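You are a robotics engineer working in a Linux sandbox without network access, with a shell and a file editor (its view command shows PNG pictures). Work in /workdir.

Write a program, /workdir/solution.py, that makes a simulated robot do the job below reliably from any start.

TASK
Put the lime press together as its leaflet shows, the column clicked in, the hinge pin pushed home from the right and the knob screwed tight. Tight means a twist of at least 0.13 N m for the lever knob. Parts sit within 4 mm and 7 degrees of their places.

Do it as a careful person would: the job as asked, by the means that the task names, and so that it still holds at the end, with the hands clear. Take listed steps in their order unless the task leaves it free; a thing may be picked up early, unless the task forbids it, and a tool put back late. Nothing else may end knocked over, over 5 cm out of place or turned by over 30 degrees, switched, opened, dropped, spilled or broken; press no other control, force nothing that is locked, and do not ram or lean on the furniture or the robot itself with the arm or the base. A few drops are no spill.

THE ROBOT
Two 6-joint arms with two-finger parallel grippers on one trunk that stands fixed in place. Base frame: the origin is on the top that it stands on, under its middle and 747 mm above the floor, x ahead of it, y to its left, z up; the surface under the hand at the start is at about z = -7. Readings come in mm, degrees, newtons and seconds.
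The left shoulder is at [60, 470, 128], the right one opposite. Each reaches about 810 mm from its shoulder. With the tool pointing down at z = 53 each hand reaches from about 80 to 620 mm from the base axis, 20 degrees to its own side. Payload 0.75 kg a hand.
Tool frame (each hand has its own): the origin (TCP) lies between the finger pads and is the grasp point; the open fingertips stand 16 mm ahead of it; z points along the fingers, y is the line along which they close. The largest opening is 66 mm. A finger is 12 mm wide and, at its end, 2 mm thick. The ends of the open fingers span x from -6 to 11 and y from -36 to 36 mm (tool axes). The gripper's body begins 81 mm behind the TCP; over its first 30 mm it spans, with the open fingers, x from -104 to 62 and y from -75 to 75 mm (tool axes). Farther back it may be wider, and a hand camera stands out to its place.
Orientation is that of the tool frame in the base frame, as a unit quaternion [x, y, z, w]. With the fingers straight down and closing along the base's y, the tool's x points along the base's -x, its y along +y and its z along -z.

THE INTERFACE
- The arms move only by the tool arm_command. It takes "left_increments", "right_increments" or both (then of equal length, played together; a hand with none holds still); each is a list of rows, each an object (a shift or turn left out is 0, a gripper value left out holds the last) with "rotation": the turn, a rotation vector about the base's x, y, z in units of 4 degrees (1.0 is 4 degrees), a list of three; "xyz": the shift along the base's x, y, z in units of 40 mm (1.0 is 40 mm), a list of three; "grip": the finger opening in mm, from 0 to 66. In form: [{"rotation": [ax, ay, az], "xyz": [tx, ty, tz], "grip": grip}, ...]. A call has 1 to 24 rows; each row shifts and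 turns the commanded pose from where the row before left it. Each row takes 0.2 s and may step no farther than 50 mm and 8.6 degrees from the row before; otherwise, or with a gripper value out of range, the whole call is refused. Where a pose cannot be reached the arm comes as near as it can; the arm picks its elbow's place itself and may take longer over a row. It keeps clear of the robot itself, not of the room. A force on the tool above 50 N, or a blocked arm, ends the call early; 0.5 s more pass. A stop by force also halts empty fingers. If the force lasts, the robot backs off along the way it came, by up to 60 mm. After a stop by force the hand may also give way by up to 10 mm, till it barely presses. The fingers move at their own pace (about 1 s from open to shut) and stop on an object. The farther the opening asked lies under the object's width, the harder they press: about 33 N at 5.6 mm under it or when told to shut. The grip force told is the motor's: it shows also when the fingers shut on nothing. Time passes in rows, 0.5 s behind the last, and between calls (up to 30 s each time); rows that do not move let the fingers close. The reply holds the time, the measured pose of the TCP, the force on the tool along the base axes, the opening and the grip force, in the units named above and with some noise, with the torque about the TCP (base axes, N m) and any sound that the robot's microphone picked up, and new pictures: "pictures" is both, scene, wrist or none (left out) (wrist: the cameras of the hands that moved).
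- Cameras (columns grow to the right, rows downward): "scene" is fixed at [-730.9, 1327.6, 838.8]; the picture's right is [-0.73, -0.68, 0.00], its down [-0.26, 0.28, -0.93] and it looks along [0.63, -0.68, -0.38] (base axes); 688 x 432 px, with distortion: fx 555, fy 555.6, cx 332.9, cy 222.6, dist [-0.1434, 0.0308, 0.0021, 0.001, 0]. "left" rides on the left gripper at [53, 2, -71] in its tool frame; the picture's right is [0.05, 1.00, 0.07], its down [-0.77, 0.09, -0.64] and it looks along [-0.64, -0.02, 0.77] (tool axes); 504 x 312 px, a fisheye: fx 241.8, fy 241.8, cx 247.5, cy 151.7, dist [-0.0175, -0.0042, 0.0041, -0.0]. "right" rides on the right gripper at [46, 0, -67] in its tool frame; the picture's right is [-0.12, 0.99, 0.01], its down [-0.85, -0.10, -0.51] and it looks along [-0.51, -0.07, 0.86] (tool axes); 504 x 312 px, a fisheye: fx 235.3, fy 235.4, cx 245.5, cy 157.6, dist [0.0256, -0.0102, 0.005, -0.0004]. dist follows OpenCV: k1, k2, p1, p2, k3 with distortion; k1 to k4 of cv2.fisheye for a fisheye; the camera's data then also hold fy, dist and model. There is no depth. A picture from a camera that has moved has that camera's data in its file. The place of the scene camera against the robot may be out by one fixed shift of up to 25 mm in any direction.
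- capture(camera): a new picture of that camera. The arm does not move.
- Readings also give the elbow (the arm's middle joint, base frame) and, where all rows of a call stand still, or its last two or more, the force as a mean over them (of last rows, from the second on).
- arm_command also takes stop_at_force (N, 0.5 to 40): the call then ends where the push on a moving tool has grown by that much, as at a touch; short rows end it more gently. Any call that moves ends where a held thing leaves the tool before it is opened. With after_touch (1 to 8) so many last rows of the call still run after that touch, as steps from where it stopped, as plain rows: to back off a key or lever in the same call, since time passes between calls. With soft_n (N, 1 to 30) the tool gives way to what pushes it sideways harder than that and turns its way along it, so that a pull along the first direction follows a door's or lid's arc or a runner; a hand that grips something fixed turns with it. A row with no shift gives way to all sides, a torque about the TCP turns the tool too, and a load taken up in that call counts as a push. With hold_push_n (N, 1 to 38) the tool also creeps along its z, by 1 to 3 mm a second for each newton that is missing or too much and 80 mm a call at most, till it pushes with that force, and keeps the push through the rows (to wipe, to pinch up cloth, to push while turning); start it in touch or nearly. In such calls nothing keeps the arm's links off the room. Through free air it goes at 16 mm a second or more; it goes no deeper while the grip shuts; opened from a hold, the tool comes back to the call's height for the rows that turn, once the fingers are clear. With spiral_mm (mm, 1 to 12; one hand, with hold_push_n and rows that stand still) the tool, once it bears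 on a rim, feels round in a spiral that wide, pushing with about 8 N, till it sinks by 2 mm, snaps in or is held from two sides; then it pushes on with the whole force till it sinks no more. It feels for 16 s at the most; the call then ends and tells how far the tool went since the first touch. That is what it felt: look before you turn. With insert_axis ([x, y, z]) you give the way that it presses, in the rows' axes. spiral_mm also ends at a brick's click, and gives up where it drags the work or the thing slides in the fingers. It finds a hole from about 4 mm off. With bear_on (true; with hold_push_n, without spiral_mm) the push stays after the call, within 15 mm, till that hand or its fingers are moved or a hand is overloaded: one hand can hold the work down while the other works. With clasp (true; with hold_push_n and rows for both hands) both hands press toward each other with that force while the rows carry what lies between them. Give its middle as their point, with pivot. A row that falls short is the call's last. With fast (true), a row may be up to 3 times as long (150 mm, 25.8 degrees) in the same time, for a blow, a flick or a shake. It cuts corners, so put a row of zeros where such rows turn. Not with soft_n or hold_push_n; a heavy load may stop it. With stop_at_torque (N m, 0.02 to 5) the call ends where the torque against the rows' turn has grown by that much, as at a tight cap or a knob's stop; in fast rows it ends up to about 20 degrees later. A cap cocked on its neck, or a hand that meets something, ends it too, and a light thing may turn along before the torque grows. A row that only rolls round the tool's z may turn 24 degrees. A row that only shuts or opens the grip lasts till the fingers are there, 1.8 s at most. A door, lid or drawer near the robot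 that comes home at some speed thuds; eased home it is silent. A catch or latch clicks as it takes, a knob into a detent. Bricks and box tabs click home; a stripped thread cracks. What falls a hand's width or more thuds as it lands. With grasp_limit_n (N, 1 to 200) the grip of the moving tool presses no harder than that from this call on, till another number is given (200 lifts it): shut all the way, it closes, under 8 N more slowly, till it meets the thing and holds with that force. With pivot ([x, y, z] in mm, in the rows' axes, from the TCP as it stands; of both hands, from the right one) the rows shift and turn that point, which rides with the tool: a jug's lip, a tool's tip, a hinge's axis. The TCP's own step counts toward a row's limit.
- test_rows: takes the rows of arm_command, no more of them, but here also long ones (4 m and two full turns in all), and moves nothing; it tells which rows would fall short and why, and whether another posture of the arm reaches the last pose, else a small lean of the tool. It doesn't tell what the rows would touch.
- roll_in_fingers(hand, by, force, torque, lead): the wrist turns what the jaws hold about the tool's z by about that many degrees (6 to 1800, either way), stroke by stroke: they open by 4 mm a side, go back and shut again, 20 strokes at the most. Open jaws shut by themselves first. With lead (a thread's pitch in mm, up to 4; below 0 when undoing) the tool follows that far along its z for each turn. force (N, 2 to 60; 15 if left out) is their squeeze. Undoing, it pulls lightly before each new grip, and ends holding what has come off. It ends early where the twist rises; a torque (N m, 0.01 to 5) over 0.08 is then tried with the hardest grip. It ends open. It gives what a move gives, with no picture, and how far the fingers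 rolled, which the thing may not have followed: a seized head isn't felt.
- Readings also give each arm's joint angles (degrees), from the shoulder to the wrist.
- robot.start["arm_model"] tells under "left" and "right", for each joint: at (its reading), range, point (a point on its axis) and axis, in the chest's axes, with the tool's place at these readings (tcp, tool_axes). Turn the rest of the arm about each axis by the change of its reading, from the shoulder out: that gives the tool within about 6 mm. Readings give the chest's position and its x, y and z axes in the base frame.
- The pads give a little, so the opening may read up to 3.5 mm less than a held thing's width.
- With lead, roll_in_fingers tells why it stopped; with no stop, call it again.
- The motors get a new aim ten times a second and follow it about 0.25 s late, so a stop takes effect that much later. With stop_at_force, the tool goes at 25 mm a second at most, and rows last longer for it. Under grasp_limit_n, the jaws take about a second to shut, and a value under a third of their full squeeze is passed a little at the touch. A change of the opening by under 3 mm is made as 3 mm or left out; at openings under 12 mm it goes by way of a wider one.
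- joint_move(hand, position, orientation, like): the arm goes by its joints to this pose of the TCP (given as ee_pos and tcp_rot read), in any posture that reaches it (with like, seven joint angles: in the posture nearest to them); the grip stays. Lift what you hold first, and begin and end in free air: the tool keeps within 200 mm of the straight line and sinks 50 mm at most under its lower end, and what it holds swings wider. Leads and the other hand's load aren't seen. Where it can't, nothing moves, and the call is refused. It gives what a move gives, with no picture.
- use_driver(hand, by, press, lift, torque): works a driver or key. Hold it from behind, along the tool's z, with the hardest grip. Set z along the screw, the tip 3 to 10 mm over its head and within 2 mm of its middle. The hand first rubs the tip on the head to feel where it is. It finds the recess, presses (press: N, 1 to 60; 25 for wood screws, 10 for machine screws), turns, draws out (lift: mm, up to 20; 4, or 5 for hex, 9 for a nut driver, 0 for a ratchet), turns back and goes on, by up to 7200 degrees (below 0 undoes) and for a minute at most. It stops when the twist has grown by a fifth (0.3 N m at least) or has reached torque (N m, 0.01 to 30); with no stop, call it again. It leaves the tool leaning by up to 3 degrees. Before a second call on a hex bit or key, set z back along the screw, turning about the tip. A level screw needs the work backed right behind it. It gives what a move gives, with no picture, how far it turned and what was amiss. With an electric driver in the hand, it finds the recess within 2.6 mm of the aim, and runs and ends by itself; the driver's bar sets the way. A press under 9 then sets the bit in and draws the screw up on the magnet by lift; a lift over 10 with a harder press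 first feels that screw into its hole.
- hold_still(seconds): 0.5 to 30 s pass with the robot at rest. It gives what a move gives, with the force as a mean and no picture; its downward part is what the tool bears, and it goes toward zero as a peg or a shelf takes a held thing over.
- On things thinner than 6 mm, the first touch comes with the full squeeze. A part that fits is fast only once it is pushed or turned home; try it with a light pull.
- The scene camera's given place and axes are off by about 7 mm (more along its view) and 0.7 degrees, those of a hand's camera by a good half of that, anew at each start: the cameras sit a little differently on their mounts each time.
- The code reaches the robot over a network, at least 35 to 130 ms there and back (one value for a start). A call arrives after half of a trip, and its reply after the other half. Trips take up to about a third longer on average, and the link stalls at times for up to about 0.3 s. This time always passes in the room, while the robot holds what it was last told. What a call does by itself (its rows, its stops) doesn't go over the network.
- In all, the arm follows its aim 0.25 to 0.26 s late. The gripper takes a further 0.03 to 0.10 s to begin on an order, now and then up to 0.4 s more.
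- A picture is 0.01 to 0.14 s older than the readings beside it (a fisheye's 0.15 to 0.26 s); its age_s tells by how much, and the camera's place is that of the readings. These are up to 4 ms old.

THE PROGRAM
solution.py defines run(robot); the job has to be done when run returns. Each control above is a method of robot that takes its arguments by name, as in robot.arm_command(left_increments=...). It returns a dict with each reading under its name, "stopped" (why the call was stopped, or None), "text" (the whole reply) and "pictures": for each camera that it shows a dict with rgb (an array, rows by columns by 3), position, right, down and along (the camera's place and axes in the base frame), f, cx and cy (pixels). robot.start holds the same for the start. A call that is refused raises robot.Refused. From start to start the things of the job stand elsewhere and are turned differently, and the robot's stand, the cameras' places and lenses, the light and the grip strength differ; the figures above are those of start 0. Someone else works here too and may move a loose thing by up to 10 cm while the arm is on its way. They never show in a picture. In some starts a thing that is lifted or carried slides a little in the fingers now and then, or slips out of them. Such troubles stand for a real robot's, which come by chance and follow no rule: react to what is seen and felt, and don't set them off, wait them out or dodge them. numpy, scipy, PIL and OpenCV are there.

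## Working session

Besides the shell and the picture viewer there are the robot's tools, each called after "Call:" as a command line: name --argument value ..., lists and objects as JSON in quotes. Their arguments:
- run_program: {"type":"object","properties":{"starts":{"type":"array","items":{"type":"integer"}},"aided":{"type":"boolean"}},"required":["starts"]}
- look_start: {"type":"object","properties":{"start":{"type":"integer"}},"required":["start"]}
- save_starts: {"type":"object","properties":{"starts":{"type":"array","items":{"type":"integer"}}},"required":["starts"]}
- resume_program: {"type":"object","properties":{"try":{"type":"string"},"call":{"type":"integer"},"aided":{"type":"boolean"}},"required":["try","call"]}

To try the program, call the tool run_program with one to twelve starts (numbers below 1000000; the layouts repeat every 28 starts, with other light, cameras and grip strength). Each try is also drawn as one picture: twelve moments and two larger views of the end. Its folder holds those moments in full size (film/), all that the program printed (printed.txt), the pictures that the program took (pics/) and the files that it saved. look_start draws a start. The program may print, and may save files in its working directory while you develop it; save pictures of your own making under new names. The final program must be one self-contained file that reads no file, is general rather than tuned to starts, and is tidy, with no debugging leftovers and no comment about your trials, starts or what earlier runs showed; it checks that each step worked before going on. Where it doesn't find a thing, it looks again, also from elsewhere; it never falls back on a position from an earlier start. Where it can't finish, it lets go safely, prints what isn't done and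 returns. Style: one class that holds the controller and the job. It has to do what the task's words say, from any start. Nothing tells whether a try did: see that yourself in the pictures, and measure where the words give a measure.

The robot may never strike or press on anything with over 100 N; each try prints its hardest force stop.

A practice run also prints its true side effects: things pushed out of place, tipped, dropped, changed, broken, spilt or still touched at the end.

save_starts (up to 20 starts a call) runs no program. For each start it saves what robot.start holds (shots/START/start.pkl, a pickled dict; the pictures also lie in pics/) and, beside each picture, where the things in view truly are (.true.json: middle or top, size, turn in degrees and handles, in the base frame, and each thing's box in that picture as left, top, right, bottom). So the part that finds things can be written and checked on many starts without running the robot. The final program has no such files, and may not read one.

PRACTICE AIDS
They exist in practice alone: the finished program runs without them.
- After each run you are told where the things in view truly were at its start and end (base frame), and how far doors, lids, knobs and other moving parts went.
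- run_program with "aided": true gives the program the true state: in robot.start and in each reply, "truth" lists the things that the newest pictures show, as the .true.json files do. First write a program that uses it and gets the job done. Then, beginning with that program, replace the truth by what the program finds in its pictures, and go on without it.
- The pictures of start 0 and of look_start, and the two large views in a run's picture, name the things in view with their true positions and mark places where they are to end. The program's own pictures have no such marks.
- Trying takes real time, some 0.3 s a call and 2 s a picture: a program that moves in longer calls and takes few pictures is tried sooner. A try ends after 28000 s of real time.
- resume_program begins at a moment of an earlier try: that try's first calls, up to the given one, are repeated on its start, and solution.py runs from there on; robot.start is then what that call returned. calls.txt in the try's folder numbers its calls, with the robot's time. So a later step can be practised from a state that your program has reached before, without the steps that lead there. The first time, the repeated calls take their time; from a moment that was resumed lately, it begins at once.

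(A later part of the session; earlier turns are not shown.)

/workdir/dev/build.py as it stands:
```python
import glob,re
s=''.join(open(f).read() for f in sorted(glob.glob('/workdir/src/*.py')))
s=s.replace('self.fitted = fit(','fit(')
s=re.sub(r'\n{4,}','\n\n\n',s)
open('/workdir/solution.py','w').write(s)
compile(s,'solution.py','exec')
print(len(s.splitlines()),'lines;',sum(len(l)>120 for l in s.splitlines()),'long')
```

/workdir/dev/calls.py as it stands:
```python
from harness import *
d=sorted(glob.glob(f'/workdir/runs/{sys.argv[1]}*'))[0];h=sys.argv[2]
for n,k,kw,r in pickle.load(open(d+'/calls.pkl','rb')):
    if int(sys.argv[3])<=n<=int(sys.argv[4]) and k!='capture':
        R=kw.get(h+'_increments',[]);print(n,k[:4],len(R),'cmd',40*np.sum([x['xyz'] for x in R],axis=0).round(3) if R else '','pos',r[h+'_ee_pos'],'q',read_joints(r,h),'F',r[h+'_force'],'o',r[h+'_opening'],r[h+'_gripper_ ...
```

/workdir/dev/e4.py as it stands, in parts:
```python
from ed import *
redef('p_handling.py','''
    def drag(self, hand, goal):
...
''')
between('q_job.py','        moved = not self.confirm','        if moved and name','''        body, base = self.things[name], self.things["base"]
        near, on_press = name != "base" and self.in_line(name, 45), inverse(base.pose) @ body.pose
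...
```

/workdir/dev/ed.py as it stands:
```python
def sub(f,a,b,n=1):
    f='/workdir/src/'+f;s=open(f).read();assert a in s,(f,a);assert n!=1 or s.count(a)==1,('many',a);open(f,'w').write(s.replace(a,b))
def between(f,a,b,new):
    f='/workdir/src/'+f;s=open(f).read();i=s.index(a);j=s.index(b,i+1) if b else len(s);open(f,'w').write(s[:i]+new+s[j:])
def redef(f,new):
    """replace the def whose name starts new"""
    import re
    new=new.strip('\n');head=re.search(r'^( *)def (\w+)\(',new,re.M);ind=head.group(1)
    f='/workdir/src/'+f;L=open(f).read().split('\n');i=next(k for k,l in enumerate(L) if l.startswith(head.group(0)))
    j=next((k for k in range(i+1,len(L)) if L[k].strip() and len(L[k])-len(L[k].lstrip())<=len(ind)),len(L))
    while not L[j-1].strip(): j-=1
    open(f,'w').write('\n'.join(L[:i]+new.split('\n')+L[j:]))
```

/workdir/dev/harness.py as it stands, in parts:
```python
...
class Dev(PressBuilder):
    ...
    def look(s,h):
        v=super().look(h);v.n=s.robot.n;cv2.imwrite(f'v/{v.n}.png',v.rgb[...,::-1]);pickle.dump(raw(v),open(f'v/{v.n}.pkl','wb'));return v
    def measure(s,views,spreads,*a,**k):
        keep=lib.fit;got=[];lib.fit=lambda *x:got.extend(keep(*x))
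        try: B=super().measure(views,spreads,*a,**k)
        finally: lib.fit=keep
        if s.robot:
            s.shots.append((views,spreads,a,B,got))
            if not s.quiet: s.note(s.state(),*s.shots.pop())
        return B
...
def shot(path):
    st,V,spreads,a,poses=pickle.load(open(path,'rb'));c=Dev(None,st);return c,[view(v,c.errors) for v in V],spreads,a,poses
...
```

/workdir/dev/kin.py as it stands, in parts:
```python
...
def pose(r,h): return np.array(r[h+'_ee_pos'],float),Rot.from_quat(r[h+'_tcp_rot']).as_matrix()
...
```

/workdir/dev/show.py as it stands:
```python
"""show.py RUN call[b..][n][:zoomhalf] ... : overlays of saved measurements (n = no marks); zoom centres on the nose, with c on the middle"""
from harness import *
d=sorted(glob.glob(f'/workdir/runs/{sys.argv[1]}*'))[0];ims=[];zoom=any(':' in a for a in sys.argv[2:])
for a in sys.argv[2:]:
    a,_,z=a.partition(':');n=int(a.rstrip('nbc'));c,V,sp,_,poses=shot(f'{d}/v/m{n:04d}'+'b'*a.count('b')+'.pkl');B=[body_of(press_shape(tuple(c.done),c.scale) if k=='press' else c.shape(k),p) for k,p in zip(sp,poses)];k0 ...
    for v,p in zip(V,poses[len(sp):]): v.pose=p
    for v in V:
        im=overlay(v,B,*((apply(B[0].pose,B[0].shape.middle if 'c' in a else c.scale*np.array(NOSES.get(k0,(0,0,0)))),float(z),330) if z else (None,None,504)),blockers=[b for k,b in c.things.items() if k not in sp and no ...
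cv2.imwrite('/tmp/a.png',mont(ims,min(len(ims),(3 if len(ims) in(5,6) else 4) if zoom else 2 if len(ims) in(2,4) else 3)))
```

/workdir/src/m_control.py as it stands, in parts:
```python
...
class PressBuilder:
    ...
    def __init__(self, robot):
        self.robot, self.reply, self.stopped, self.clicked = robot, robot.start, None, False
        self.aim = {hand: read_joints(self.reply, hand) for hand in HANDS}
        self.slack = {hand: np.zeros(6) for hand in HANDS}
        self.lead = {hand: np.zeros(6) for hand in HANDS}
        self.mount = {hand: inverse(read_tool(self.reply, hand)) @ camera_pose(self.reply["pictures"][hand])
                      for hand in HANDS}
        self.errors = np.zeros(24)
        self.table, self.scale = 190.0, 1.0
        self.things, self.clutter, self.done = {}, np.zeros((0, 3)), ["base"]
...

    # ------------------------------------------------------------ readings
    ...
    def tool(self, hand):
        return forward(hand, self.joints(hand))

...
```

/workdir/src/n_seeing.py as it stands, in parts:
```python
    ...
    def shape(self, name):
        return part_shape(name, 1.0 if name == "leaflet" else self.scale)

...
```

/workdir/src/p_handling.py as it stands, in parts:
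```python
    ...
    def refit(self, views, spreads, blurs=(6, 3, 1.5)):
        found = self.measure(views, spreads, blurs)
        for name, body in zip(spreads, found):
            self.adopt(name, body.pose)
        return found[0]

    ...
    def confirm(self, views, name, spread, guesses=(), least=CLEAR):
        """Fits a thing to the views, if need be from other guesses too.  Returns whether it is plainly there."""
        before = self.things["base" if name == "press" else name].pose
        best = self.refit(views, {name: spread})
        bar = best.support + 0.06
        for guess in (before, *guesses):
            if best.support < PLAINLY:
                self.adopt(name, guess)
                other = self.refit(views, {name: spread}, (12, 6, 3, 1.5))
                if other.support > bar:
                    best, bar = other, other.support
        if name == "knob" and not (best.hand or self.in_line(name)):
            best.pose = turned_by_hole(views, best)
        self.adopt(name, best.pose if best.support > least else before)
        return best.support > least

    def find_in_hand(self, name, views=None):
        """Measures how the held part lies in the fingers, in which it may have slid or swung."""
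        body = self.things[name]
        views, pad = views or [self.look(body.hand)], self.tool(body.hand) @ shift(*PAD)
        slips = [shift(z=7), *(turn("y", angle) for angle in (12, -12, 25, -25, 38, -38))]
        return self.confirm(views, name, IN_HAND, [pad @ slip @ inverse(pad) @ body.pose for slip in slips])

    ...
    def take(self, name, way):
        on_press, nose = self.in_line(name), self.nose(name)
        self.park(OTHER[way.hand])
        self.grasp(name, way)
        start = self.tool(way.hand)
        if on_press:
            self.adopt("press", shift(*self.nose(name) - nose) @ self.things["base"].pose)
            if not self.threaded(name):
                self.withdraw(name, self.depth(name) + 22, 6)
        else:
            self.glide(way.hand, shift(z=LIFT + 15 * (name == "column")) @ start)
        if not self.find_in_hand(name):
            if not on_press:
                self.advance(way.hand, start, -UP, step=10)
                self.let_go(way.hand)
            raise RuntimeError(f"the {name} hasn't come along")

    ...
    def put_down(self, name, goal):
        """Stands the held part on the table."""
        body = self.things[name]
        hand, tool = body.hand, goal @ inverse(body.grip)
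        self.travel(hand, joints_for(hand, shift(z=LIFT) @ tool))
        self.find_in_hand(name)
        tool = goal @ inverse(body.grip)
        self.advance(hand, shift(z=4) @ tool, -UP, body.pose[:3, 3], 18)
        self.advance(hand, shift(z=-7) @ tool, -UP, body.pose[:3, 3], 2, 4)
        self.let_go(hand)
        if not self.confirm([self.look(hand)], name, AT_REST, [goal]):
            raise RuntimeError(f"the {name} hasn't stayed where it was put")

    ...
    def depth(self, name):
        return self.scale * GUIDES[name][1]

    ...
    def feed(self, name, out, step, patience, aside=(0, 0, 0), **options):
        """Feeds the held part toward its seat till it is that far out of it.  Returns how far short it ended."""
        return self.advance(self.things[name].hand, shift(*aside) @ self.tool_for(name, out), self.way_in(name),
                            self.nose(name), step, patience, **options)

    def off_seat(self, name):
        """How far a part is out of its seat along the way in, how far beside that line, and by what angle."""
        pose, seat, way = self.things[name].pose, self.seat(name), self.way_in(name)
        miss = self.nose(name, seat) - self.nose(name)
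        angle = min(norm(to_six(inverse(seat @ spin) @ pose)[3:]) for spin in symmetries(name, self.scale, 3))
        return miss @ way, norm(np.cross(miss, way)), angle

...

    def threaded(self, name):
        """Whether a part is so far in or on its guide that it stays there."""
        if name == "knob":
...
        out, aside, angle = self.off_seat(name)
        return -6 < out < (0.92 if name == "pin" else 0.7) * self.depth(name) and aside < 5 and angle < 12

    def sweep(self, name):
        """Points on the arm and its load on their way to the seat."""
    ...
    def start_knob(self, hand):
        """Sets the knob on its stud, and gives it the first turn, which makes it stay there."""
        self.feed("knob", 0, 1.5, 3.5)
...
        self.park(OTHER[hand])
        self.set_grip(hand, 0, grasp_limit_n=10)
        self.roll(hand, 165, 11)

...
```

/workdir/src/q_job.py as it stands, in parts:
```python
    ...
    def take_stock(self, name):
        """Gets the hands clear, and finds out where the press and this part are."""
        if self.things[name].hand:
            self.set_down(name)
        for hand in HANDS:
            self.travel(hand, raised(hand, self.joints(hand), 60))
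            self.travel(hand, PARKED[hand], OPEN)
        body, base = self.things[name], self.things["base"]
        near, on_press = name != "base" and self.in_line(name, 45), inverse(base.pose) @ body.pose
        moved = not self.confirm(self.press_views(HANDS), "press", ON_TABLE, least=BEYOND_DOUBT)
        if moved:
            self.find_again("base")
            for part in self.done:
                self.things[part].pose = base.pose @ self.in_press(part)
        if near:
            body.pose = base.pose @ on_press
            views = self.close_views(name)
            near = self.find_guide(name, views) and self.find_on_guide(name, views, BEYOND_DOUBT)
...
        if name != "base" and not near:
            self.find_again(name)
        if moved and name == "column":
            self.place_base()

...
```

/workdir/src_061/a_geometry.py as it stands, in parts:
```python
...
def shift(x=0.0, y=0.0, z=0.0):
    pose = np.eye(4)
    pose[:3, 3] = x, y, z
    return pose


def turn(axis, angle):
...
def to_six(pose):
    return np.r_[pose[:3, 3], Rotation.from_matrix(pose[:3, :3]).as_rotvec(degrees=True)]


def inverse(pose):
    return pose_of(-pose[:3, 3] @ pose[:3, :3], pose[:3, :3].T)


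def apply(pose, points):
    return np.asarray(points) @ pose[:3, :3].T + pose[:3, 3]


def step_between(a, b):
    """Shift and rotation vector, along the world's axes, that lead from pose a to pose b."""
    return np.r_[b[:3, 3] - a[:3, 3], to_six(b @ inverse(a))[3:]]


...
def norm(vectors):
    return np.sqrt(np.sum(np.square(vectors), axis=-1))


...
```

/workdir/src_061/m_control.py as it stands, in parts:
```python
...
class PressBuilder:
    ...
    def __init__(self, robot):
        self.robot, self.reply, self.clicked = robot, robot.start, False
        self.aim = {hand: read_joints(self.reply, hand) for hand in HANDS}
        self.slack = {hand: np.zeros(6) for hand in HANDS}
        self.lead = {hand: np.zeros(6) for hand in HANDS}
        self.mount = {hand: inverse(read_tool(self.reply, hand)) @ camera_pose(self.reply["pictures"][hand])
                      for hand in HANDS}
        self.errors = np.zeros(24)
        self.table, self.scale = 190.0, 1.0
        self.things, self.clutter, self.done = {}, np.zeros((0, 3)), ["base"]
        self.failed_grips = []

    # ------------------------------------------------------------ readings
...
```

```bash
cd /workdir/dev && python - <<'E'
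from ed import *
redef('p_handling.py','''
    def threaded(self, name):
        """Whether a part is so far in or on its guide that it stays there."""
        if name == "knob":
            return self.knob_on_stud
        out, aside, angle = self.off_seat(name)
        return -6 < out < (0.92 if name == "pin" else 0.7) * self.depth(name) and aside < 5 and angle < 12
''')
sub('p_handling.py','''        self.feed("knob", 0, 1.5, 3.5)
''','''        self.feed("knob", 0, 1.5, 3.5)
        self.knob_on_stud = True
''')
sub('m_control.py','''        self.failed_grips = []
''','''        self.failed_grips, self.knob_on_stud = [], False
''')
sub('q_job.py','''        if name != "base" and not near:
''','''        self.knob_on_stud = near and name == "knob"
        if name != "base" and not near:
''')
E
sed -i 's/s.failed_grips=\[\];s.posts=\[\]/s.failed_grips=[];s.knob_on_stud=False;s.stopped=None;s.posts=[]/' harness.py
grep -n "knob_on_stud" ../src/*.py | cut -c1-110
for s in "109 700 745" "115 835 870"; do ./lg 067_start$s | cut -c1-150 | tail -12; echo; done; ./lg 067_start110 660 730 | cut -c1-150 | tail -22;  ./lg 067_start115 455 530 | cut -c1-150 | tail -22
```

```text
../src/m_control.py:45:        self.failed_grips, self.knob_on_stud = [], False
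../src/p_handling.py:312:            return self.knob_on_stud
../src/p_handling.py:561:        self.knob_on_stud = True
../src/q_job.py:86:        self.knob_on_stud = near and name == "knob"
710 m1 lever s0.63/283 [-.2 -1 -.2 -1 -1.3 .1]
710 ## fitted lever 710
712 # grasp pin left c6.8 [26 0 21 0 180 0]
715 m1 pin s0.62/65 [-3.5 -3.5 -1.5 -1.5 -1.1 .6]
721 adv .7 n5 [.7 .4 -.7] r0.2 F [1 -1 2]
722 grip 5.0 32.8
725 m1 pin s0.67/74 [-.5 -1 -3 .1 -6.2 .6]
728 m9 pin s0.64/64 [2.2 .2 9.6 0 -49.2 0]
730 adv 17.6 n2 [-3.4 4.8 -18.9] r2.1 F [-9 10 28]
731 adv 32.3 n1 [-3.7 3.4 -32.8] r1.3 F [-1 2 31]
737 m3NO pin s0.22/58 [-6 4.6 1.4 .1 1.2 .2]
737 !! Trying again, as the pin hasn't stayed where it was put.

835 # grasp pin left c2.5 [-5 0 19 0 180 0]
838 m1 pin s0.65/54 [.7 -.3 -.9 .3 .3 .7]
845 adv -1.3 n6 [.8 -.7 1.2] r0.3 F [-3 2 1]
846 grip 16.5 33.4
849 m1 pin s0.74/51 [-.2 -.1 -.2 -.2 -.4 -.1]
853 m1 pin s0.71/50 [0 0 -.2 0 .2 0]
854 adv 22.1 n1 [-.7 1.4 -22.2] r0.9 F [7 -10 -1]
857 adv 34.1 n3 [-1.4 -.8 -34.1] r0.3 F [0 0 2]
863 m3NO pin s0.33/48 [5.5 -7.4 -31.4 .2 .6 4.6]
863 !! Trying again, as the pin hasn't stayed where it was put.

660 adv 7.5 n4 [-.4 .9 -7.7] r0.6 F [-4 -10 12]
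665 adv .4 n4 [.2 .5 .4] r0.1 F [1 1 -5]
675 m9 cone s0.44/181 [1.7 .3 .2 -.1 .2 .2]
675 m cone s0.38/178 [.3 0 2 .2 1.2 -.1] press s0.60/683 [-.3 .2 -.1 -.1 .1 -.1]
675 m cone s0.38/178 [-.2 -.1 -1.3 -.1 -2.3 0] funnel s0.58/189 [.1 0 .3 -.2 -.4 0]
676 adv .1 n1 [-1.1 2 -.2] r0.3 F [-1 -5 -2]
681 adv 5.9 n5 [-.1 -.8 -6.1] r0.5 F [0 -2 12]
684 adv -.8 n2 [-.2 -1 -.8] r0.5 F [0 -1 -3]
694 m9NO cone s0.42/181 [2.3 .5 0 0 10.4 .2]
694 !! Trying again, as the cone doesn't show in the fingers.
698 adv .3 n3 [-.2 .1 .3] r0.2 F [0 2 -5]
703 m9NO cone s0.37/105 [-4.8 .2 2.7 0 34.1 .1]
708 adv 4.2 n5 [-.7 -.4 -4.2] r0.1 F [0 -1 13]
715 adv 3.6 n7 [-.2 .1 -3.7] r0.2 F [1 0 18]
721 m3NO cone s0.15/68 [-3.3 -2.5 .1 .5 .3 -.1]
721 !! Trying again, as the cone hasn't stayed where it was put.
456 adv .5 n3 [0 .5 -.5] r0.3 F [0 1 2]
465 m1 cone s0.67/181 [.4 .3 -.5 0 2.3 0]
465 m cone s0.66/181 [-.1 0 .4 0 .9 0] press s0.60/1060 [0 0 .4 0 0 -.1]
465 m cone s0.66/181 [.1 -.1 -.2 -.1 -.6 0] funnel s0.59/267 [-.3 0 .4 0 -.2 0]
474 adv -.4 n9 [-.2 1 .4] r0.2 F [2 3 2]
476 m1 cone s0.66/51 [-.4 -.2 .4 0 -.2 0]
476 adv -9.8 n0 [-.3 1 9.8] r0.2 F [1 3 1]
480 adv 5.0 n4 [-.6 -1 -5] r0.4 F [1 3 8]
489 m1 press s0.62/806 [-.1 -.8 .2 .1 0 .5]
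489 m4 cone s0.55/126 [-1.9 -2.5 8.5 -1 -1.7 .1]
489 !! Trying again, as the cone is off its seat.
499 m1 press s0.66/804 [.1 0 -.4 -.1 -.1 -.1]
506 m1 press s0.63/814 [-.4 .1 .1 .2 0 .2]
506 m1 cone s0.60/72 [1.6 2.7 -6.7 1.6 1 -.5]
506 # grasp cone right c3.8 [2 0 20 0 175 0]
509 m2 cone s0.59/100 [-1.7 -2.9 7.2 -1.1 .1 -1.1]
514 adv -.8 n4 [.2 -.1 .8] r0.1 F [0 2 2]
515 grip 35.5 32.4
520 adv .6 n4 [-.4 -.2 .6] r0.3 F [0 0 -4]
522 m1 cone s0.65/90 [-1.9 .4 7.1 -.1 -6.1 .1]
525 m1 cone s0.65/90 [-.2 0 .2 0 -.1 0]
530 m2 press s0.55/671 [.7 -1.4 .1 .4 .1 .7]
```

```bash
cd /workdir/dev && python calls.py 067_start115 left 850 859 | cut -c1-170; ./lg 067_start110 630 662 | cut -c1-150 | tail -12; python show.py 067_start110 675 694
```

```text
850 arm_ 24 cmd [  14.88 -142.96    1.76] pos [387.2, 26.3, 48.0] q [ -53.13   46.38   52.09   -1.28   82.61 -144.1 ] F [7.5, -10.5, -1.0] o 16.5 32.8 
851 arm_ 2 cmd [-0.32  0.44 -3.32] pos [386.8, 26.9, 43.2] q [ -53.13   46.4    52.99   -1.27   81.7  -144.09] F [8.3, -9.6, -1.2] o 16.5 32.7 
852 hold 0 cmd  pos [386.8, 26.9, 43.2] q [ -53.13   46.4    52.99   -1.27   81.7  -144.09] F [6.9, -9.6, -0.2] o 16.5 32.9 
854 arm_ 2 cmd [ 1.96 -2.52 -5.92] pos [388.3, 23.8, 37.2] q [ -53.14   44.61   57.51   -1.47   75.73 -144.1 ] F [7.0, -9.8, -1.2] o 16.5 33.2 
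855 arm_ 1 cmd [ -0.96   2.12 -11.36] pos [387.2, 24.9, 38.6] q [ -53.14   44.57   57.31   -1.52   76.44 -144.1 ] F [-4.0, 5.8, -0.5] o 16.5 32.7 
856 arm_ 1 cmd [ 0.16  0.16 -2.04] pos [388.0, 25.5, 38.4] q [ -52.89   44.69   57.13   -1.95   76.63 -143.82] F [-6.4, 7.2, -0.5] o 16.5 32.9 
857 arm_ 1 cmd [-0.8  -0.48 -2.08] pos [388.9, 26.1, 38.2] q [ -52.9    44.76   57.04   -1.59   76.67 -143.82] F [-0.2, 0.4, 1.5] o 16.5 32.5 
858 arm_ 3 cmd [ 3.04 -0.52 25.12] pos [389.9, 25.5, 42.2] q [ -52.97   44.67   56.42   -1.29   77.23 -144.31] F [1.8, -1.1, -3.6] o 16.5 33.3 
859 arm_ 3 cmd [0. 0. 0.] pos [389.8, 25.0, 42.7] q [ -52.96   44.63   56.4    -1.4    77.2  -144.33] F [0.8, -1.9, -3.9] o 24.5 0.0 
637 m9 cone s0.52/199 [4.9 -.6 -2.2 0 5.6 -.1]
637 m cone s0.47/198 [0 0 .2 0 .3 0] press s0.59/722 [.5 .1 .1 -.1 .1 0]
637 m cone s0.48/199 [0 0 -.3 .1 -.5 0] funnel s0.60/174 [-.2 -.1 -.3 -.3 -.2 0]
640 adv -.6 n3 [-1 .7 .5] r0.5 F [0 0 2]
644 adv 7.2 n4 [-.4 -1.7 -7.3] r0.6 F [1 2 6]
656 m9 cone s0.46/186 [1.9 .1 -2.7 0 5.4 0]
656 m cone s0.39/186 [.4 -.1 2.8 -.2 1.5 .1] press s0.58/676 [.4 .1 0 -.1 0 0]
656 m cone s0.39/186 [.1 0 .3 .2 2 -.1] funnel s0.57/186 [0 -.2 -.7 -.5 -.2 0]
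660 adv 7.5 n4 [-.4 .9 -7.7] r0.6 F [-4 -10 12]
```

View /tmp/a.png

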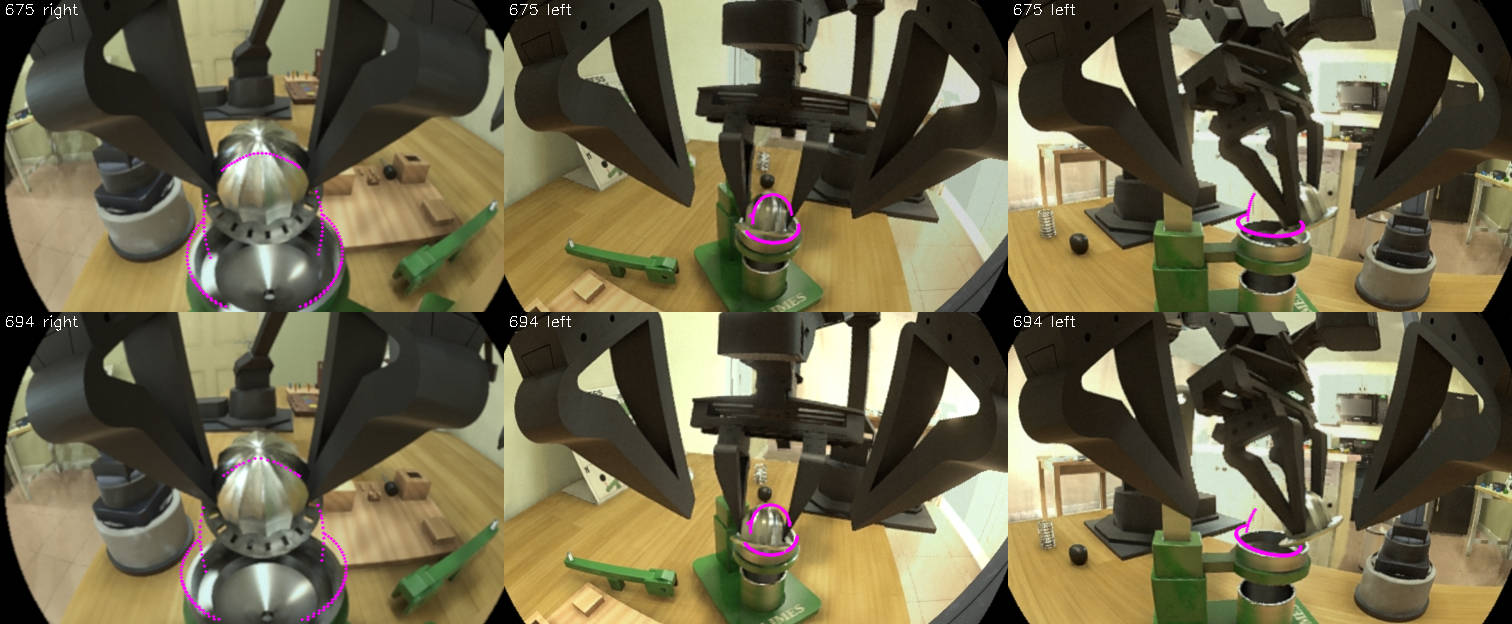

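```bash
cd /workdir/dev && python - <<'E'
from ed import *
sub('p_handling.py','''-UP, body.pose[:3, 3], 18)''','''-UP, body.pose[:3, 3], 18, 22)''')
sub('p_handling.py','''start, -UP, step=10)''','''start, -UP, step=10, patience=16)''')
sub('p_handling.py','''        slips = [shift(z=7), *(turn("y", angle) for angle in (12, -12, 25, -25, 38, -38))]
''','''        slips = [shift(z=7), *(turn("y", angle) for angle in (12, -12, 25, -25, 38, -38)),
                 *(shift(x) @ turn("y", angle) for x in (-11, 11) for angle in (0, 25, -25))]
''')
E
cat > t46.py <<'E'
from harness import *
for f in sorted(glob.glob('/workdir/runs/067_start110/v/m06[1-9]?.pkl'))+['/workdir/runs/067_start110/v/m0703.pkl']:
    c,V,sp,a,P=shot(f);k=c.things['cone']
    if 'cone' not in sp or not k.hand: continue
    b=k.pose;r=c.find_in_hand('cone',V);print(f[-10:],len(V),r,to_six(shift(*-PAD)@k.grip@k.pinch.tool@shift(*PAD)).round(1),round(c.refit(V,{'cone':IN_HAND}).support,2))
E
python t46.py
```

```text
/m0619.pkl 3 True [-1.3  0.1  1.7 -0.1  1.7 -0. ] 0.6
/m0637.pkl 3 True [-1.2  0.1  1.7 -0.   1.7 -0. ] 0.63
/m0656.pkl 3 True [22.  -0.5 -8.2 -0.  27.5 -0.1] 0.46
/m0675.pkl 3 True [23.8 -0.3 -6.4 -0.1 31.2 -0. ] 0.43
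/m0694.pkl 3 False [24.  -0.5 -5.2  0.  30.2 -0.1] 0.39
/m0703.pkl 1 False [24.  -0.5 -5.2  0.  30.2 -0.1] 0.15
```

```bash
cd /workdir/dev && ./lg 067_start110 600 636 | cut -c1-150 | tail -9; echo; grep -h -E "^[0-9]+ m[2-9][0-9]? [a-z]+ " ../runs/06[267]_*/log.txt | grep -E " m9 " | awk '{print $3}' | sort | uniq -c | tr '\n' ' '; python - <<'E'
import glob,re,numpy as np
for f in sorted(glob.glob('/workdir/runs/06[267]_*/log.txt')):
    for l in open(f):
        m=re.match(r'(\d+) m([3-9])(NO)? (\w+) s([\d.]+)/\d+ \[(.*)\]',l)
        if m:
            v=np.array(m[6].split(),float)
            if abs(v[4])>9: print(f[-17:-8],l.strip()[:90])
E
```

```text
604 adv 4.1 n5 [-1.3 2.1 -4.2] r0.5 F [-2 -11 12]
609 adv .8 n4 [2.6 .9 .8] r0.3 F [0 1 -4]
619 m9 cone s0.45/199 [2 -.7 -1.7 .1 -3.5 -.2]
619 m cone s0.41/199 [-.2 .5 2.3 -.1 -1.9 .1] press s0.56/784 [-.1 -.2 -.1 0 0 0]
619 m cone s0.43/196 [-.1 .2 -.4 0 -1.4 0] funnel s0.55/267 [-.4 -.5 -.3 -.7 -.3 0]
620 adv .0 n1 [.4 1.7 -.3] r0.9 F [-1 -4 -2]
624 adv 4.6 n4 [-1.1 -1.3 -4.7] r0.6 F [0 -4 10]
627 adv .7 n2 [.5 .5 .7] r0.1 F [0 1 -3]

     14 cone      49 funnel       6 head      14 holder       1 knob      26 lever      10 pin      13 spring 2_start94 668 m7NO head s0.38/352 [ 4.4  0.1  3.7  0.  35.1  0. ]
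_start100 890 m7 pin s0.50/55 [ -6.4  -2.5   5.  -27.1 -14.7   3.5]
_start103 431 m9NO funnel s0.26/327 [ 0.4  0.3 -3.9  0.5 27.6 -0.7]
_start103 436 m9 funnel s0.56/196 [ 1.2 -0.  -0.9 -0.4 17.2  0.4]
_start103 920 m9 pin s0.59/19 [-0.8  1.2  4.7 -0.1 -9.3  0.5]
_start104 574 m9 cone s0.53/125 [-0.4  0.6  0.5 -0.1 10.7  0.1]
_start105 1010 m7 spring s0.63/157 [  3.    0.4  -0.4   0.  -19.5  -0. ]
_start109 728 m9 pin s0.64/64 [  2.2   0.2   9.6  -0.  -49.2  -0. ]
_start110 565 m9 cone s0.59/106 [ 0.9 -1.3 -1.5  0.2 16.1 -0.2]
_start110 694 m9NO cone s0.42/181 [ 2.3  0.5 -0.  -0.  10.4  0.2]
_start110 703 m9NO cone s0.37/105 [-4.8  0.2  2.7  0.  34.1  0.1]
```

```bash
cd /workdir/dev && python - <<'E'
from ed import *
redef('p_handling.py','''
    def find_in_hand(self, name, views=None):
        """Measures how the held part lies in the fingers, in which it may have slid or swung."""
        body = self.things[name]
        views, pad = views or [self.look(body.hand)], self.tool(body.hand) @ shift(*PAD)
        slips = [shift(z=0), shift(z=7), *(turn("y", angle) for angle in (12, -12, 25, -25, 38, -38))]
        as_taken = inverse(body.pinch.tool @ shift(*PAD))
        return self.confirm(views, name, IN_HAND, [pad @ slip @ as_taken for slip in slips])
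''')
E
sed -i 's/m06\[1-9\]?.pkl/m0[56]??.pkl/' t46.py; python t46.py
```

```text
/m0528.pkl 1 True [-0.5  0.1  0.7  0.  -3.6  0. ] 0.7
/m0532.pkl 1 True [ 4.2  1.2  9.7 -0.3  0.9  0. ] 0.62
/m0548.pkl 3 True [-1.3  0.   1.7 -0.   1.3 -0. ] 0.59
/m0565.pkl 1 True [-0.6  0.1  0.7 -0.  -1.8 -0. ] 0.72
/m0579.pkl 3 True [-0.8 -0.   1.1 -0.1 -0.8 -0. ] 0.64
/m0599.pkl 3 True [-1.5 -0.1  1.6 -0.   0.7 -0. ] 0.69
/m0619.pkl 3 True [-1.1  0.1  1.4 -0.1  0.1 -0. ] 0.6
/m0637.pkl 3 True [-1.2  0.1  1.6 -0.1  0.9 -0. ] 0.63
/m0656.pkl 3 True [-1.4 -0.   1.6 -0.1  1.6  0. ] 0.65
/m0675.pkl 3 True [-0.6  0.   0.7  0.1 -0.9 -0. ] 0.58
/m0694.pkl 3 True [-0.3  0.1  0.3  0.1 -1.4  0. ] 0.58
/m0703.pkl 1 True [-1.   0.1  0.8 -0.  -0.1  0. ] 0.68
```

```bash
cd /workdir/dev && cat > t47.py <<'E'
from harness import *
import re
for d in sorted(glob.glob('/workdir/runs/06[267]_*')):
    seen={}
    for l in open(d+'/log.txt'):
        m=re.match(r'(\d+) m(\d*)(NO)? (\w+) s([\d.]+)/\d+ \[(.*?)\]',l)
        if not m: continue
        k=seen[m[1]]=seen.get(m[1],-1)+1
        if m[2] and norm(np.array(m[6].split(),float)[:3])>4:
            c,V,sp,a,P=shot(f'{d}/v/m{int(m[1]):04d}'+'b'*k+'.pkl');n=m[4]
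            b=c.measure(V,sp,(3,1.5))[0];dd=norm(apply(b.pose,b.shape.middle)-apply(P[0],b.shape.middle))
            if dd>2 and b.support>float(m[5])-0.04: print(d[-3:],l.strip()[:60],'| narrow',round(b.support,2),round(dd,1),'held' if b.hand else '',len(V))
E
python t47.py
```

```text
t89 696 m2 head s0.54/140 [-3.8 -0.1  2.6 -0.9 -1.2  1.9] | narrow 0.59 3.3  1
t90 189 m2NO cup s0.19/168 [ 0.2 -5.9  0.8  1.6  2.2 -0.4] | narrow 0.16 4.6  1
t91 626 m7 lever s0.57/121 [-1.3  0.8 -4.2 -0.3 -2.7  0.1] | narrow 0.66 3.4 held 1
t91 1011 m5NO lever s0.20/194 [ 1.   7.2 -2.3 -2.8  1.7  6.7] | narrow 0.16 7.1  2
t91 1039 m2NO knob s0.18/58 [-2.4 -7.4  2.   0.7 -4.1  0.6] | narrow 0.17 9.2  2
t91 1112 m2NO knob s0.41/44 [ 1.1 -4.1 -1.1 -0.1 -2.9 -1.8] | narrow 0.4 4.7  2
t91 1198 m2NO press s0.17/847 [ 7.4  0.3 -0.5 -0.  -0.1  6.5] | narrow 0.16 6.4  2
t91 1252 m2NO knob s0.28/46 [-6.9 -6.9  1.3 -0.1  0.1  0.1] | narrow 0.25 8.4  2
t91 1431 m2NO knob s0.20/78 [-2.   5.2 -0.9 -1.7 -0.1 -1.7] | narrow 0.18 2.5  2
t91 1576 m2NO knob s0.30/53 [-1.9 -4.2  2.6 -0.5  1.6 -0.9] | narrow 0.36 5.9  2
t91 1680 m2NO knob s0.36/46 [-0.4 -4.8  1.6  0.3 -0.6  1.5] | narrow 0.32 6.0  2
t91 1791 m2NO knob s0.24/77 [ 2.2  1.7  3.2 -0.7  0.2 -1.1] | narrow 0.22 7.7  2
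t91 1851 m2NO knob s0.34/54 [  1.3  -5.2  -2.2  -1.1 -10.   -1.7 | narrow 0.33 5.9  2
t94 837 m2NO head s0.27/217 [-1.2 -4.2  1.1 -2.5  0.5  0.5] | narrow 0.28 5.6  2
t94 1002 m2NO head s0.29/249 [-0.9 -3.9  1.6 -2.2  1.5  0.4] | narrow 0.28 4.5  2
t94 1107 m2NO head s0.32/213 [-2.4 -4.1  1.5 -0.7 -0.7  2. ] | narrow 0.34 4.8  2
t94 1272 m2NO head s0.31/288 [-3.6  2.8  3.4 -2.7  3.5 -5.9] | narrow 0.3 3.6  2
t94 1437 m2NO head s0.30/278 [-3.5  1.7  3.7 -3.6  4.3 -4.6] | narrow 0.29 3.9  2
102 588 m2 press s0.57/569 [-0.6 -3.8  2.1  0.  -0.1 -0.5] | narrow 0.58 3.5  2
104 537 m2 cone s0.61/93 [ 6.1 -0.3 -5.1 -0.1 -2.6 -0. ] | narrow 0.61 8.7 held 1
104 603 m9 cone s0.59/79 [ 3.9 -0.1 -2.5 -0.1  2.4  0. ] | narrow 0.69 4.4 held 1
104 733 m2NO head s0.21/178 [ 1.1 -6.5 -0.4  1.   1.1  0.4] | narrow 0.22 3.8  1
105 314 m2NO cup s0.26/160 [-5.9 -4.   5.9 -1.8  3.9 -3.8] | narrow 0.26 6.7  2
107 99 m1 column s0.81/105 [ 1.1 -0.7 -3.8 -0.2  0.4  0. ] | narrow 0.8 5.5  1
t96 179 m2NO press s0.13/438 [  2.6 -10.2   3.1   0.   -0.   -7. | narrow 0.1 10.4  2
t96 267 m1 column s0.79/182 [-0.9 -2.6  3.9  0.2 -0.2 -0.9] | narrow 0.8 2.7  1
t96 1480 m5 lever s0.50/350 [ 3.8  4.1  0.5 -0.1 -0.1  0.4] | narrow 0.53 3.1  2
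t99 932 m5 lever s0.50/293 [ 4.1  3.4  0.9  0.9 -1.   0.8] | narrow 0.51 2.3  2
108 487 m1 spring s0.72/85 [-4.5 -0.1 -1.4  0.2  0.8 -0.3] | narrow 0.72 7.7  1
109 737 m3NO pin s0.22/58 [-6.   4.6  1.4  0.1  1.2  0.2] | narrow 0.19 8.6  1
110 721 m3NO cone s0.15/68 [-3.3 -2.5  0.1  0.5  0.3 -0.1] | narrow 0.13 4.1  1
111 686 m1 spring s0.63/92 [ 2.1 -0.3 -3.4  0.1  2.3 -0.1] | narrow 0.61 3.4 held 1
111 801 m2 press s0.58/135 [ 3.1 -3.4 -0.2  0.   0.   0.2] | narrow 0.58 2.8  2
115 489 m4 cone s0.55/126 [-1.9 -2.5  8.5 -1.  -1.7  0.1] | narrow 0.57 8.9  2
115 509 m2 cone s0.59/100 [-1.7 -2.9  7.2 -1.1  0.1 -1.1] | narrow 0.59 9.3  1
115 900 m2NO pin s0.12/106 [-7.  -1.9  1.2 -0.1  0.3  2.7] | narrow 0.1 6.4  2
115 906 m2NO pin s0.18/111 [-1.6  8.7  1.7 -0.9 -0.1  5.4] | narrow 0.17 5.8  2
115 1327 m5NO lever s0.41/10 [ 1.8  4.6  0.3  0.8  1.5 -4.9] | narrow 0.39 4.8  2
117 478 m9 funnel s0.44/193 [ 1.3 -1.1  4.1 -0.1 -5.3 -0.2] | narrow 0.47 3.8 held 1
118 498 m1 spring s0.66/85 [ 2.7 -1.  -3.8  0.1 -0.6 -0.4] | narrow 0.69 2.8 held 1
119 499 m1 spring s0.69/72 [-2.4  2.8 -2.3  1.1  0.8  1. ] | narrow 0.69 2.7  1
```

```bash
cd /workdir/dev && python - <<'E'
from ed import *
sub('p_handling.py','''        best = self.refit(views, {name: spread})
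        bar = best.support + 0.06
''','''        best = self.measure(views, {name: spread}, (6, 3, 1.5))[0]
        if norm(step_between(before, best.pose)[:3]) > 3:
            best = max(self.measure(views, {name: spread}, (3, 1.5))[0], best, key=lambda body: body.support)
        bar = best.support + 0.06
''')
E
python t46.py | head -3; cd .. && python dev/build.py >/dev/null && cp solution.py dev/solution_068.py && cp dev/whole.py solution.py
```

```text
/m0528.pkl 1 True [-0.5  0.1  0.7  0.  -3.6  0. ] 0.7
/m0532.pkl 1 True [ 4.2  1.2  9.7 -0.3  0.9  0. ] 0.62
/m0548.pkl 3 True [-1.3  0.   1.7 -0.   1.3 -0. ] 0.59
```

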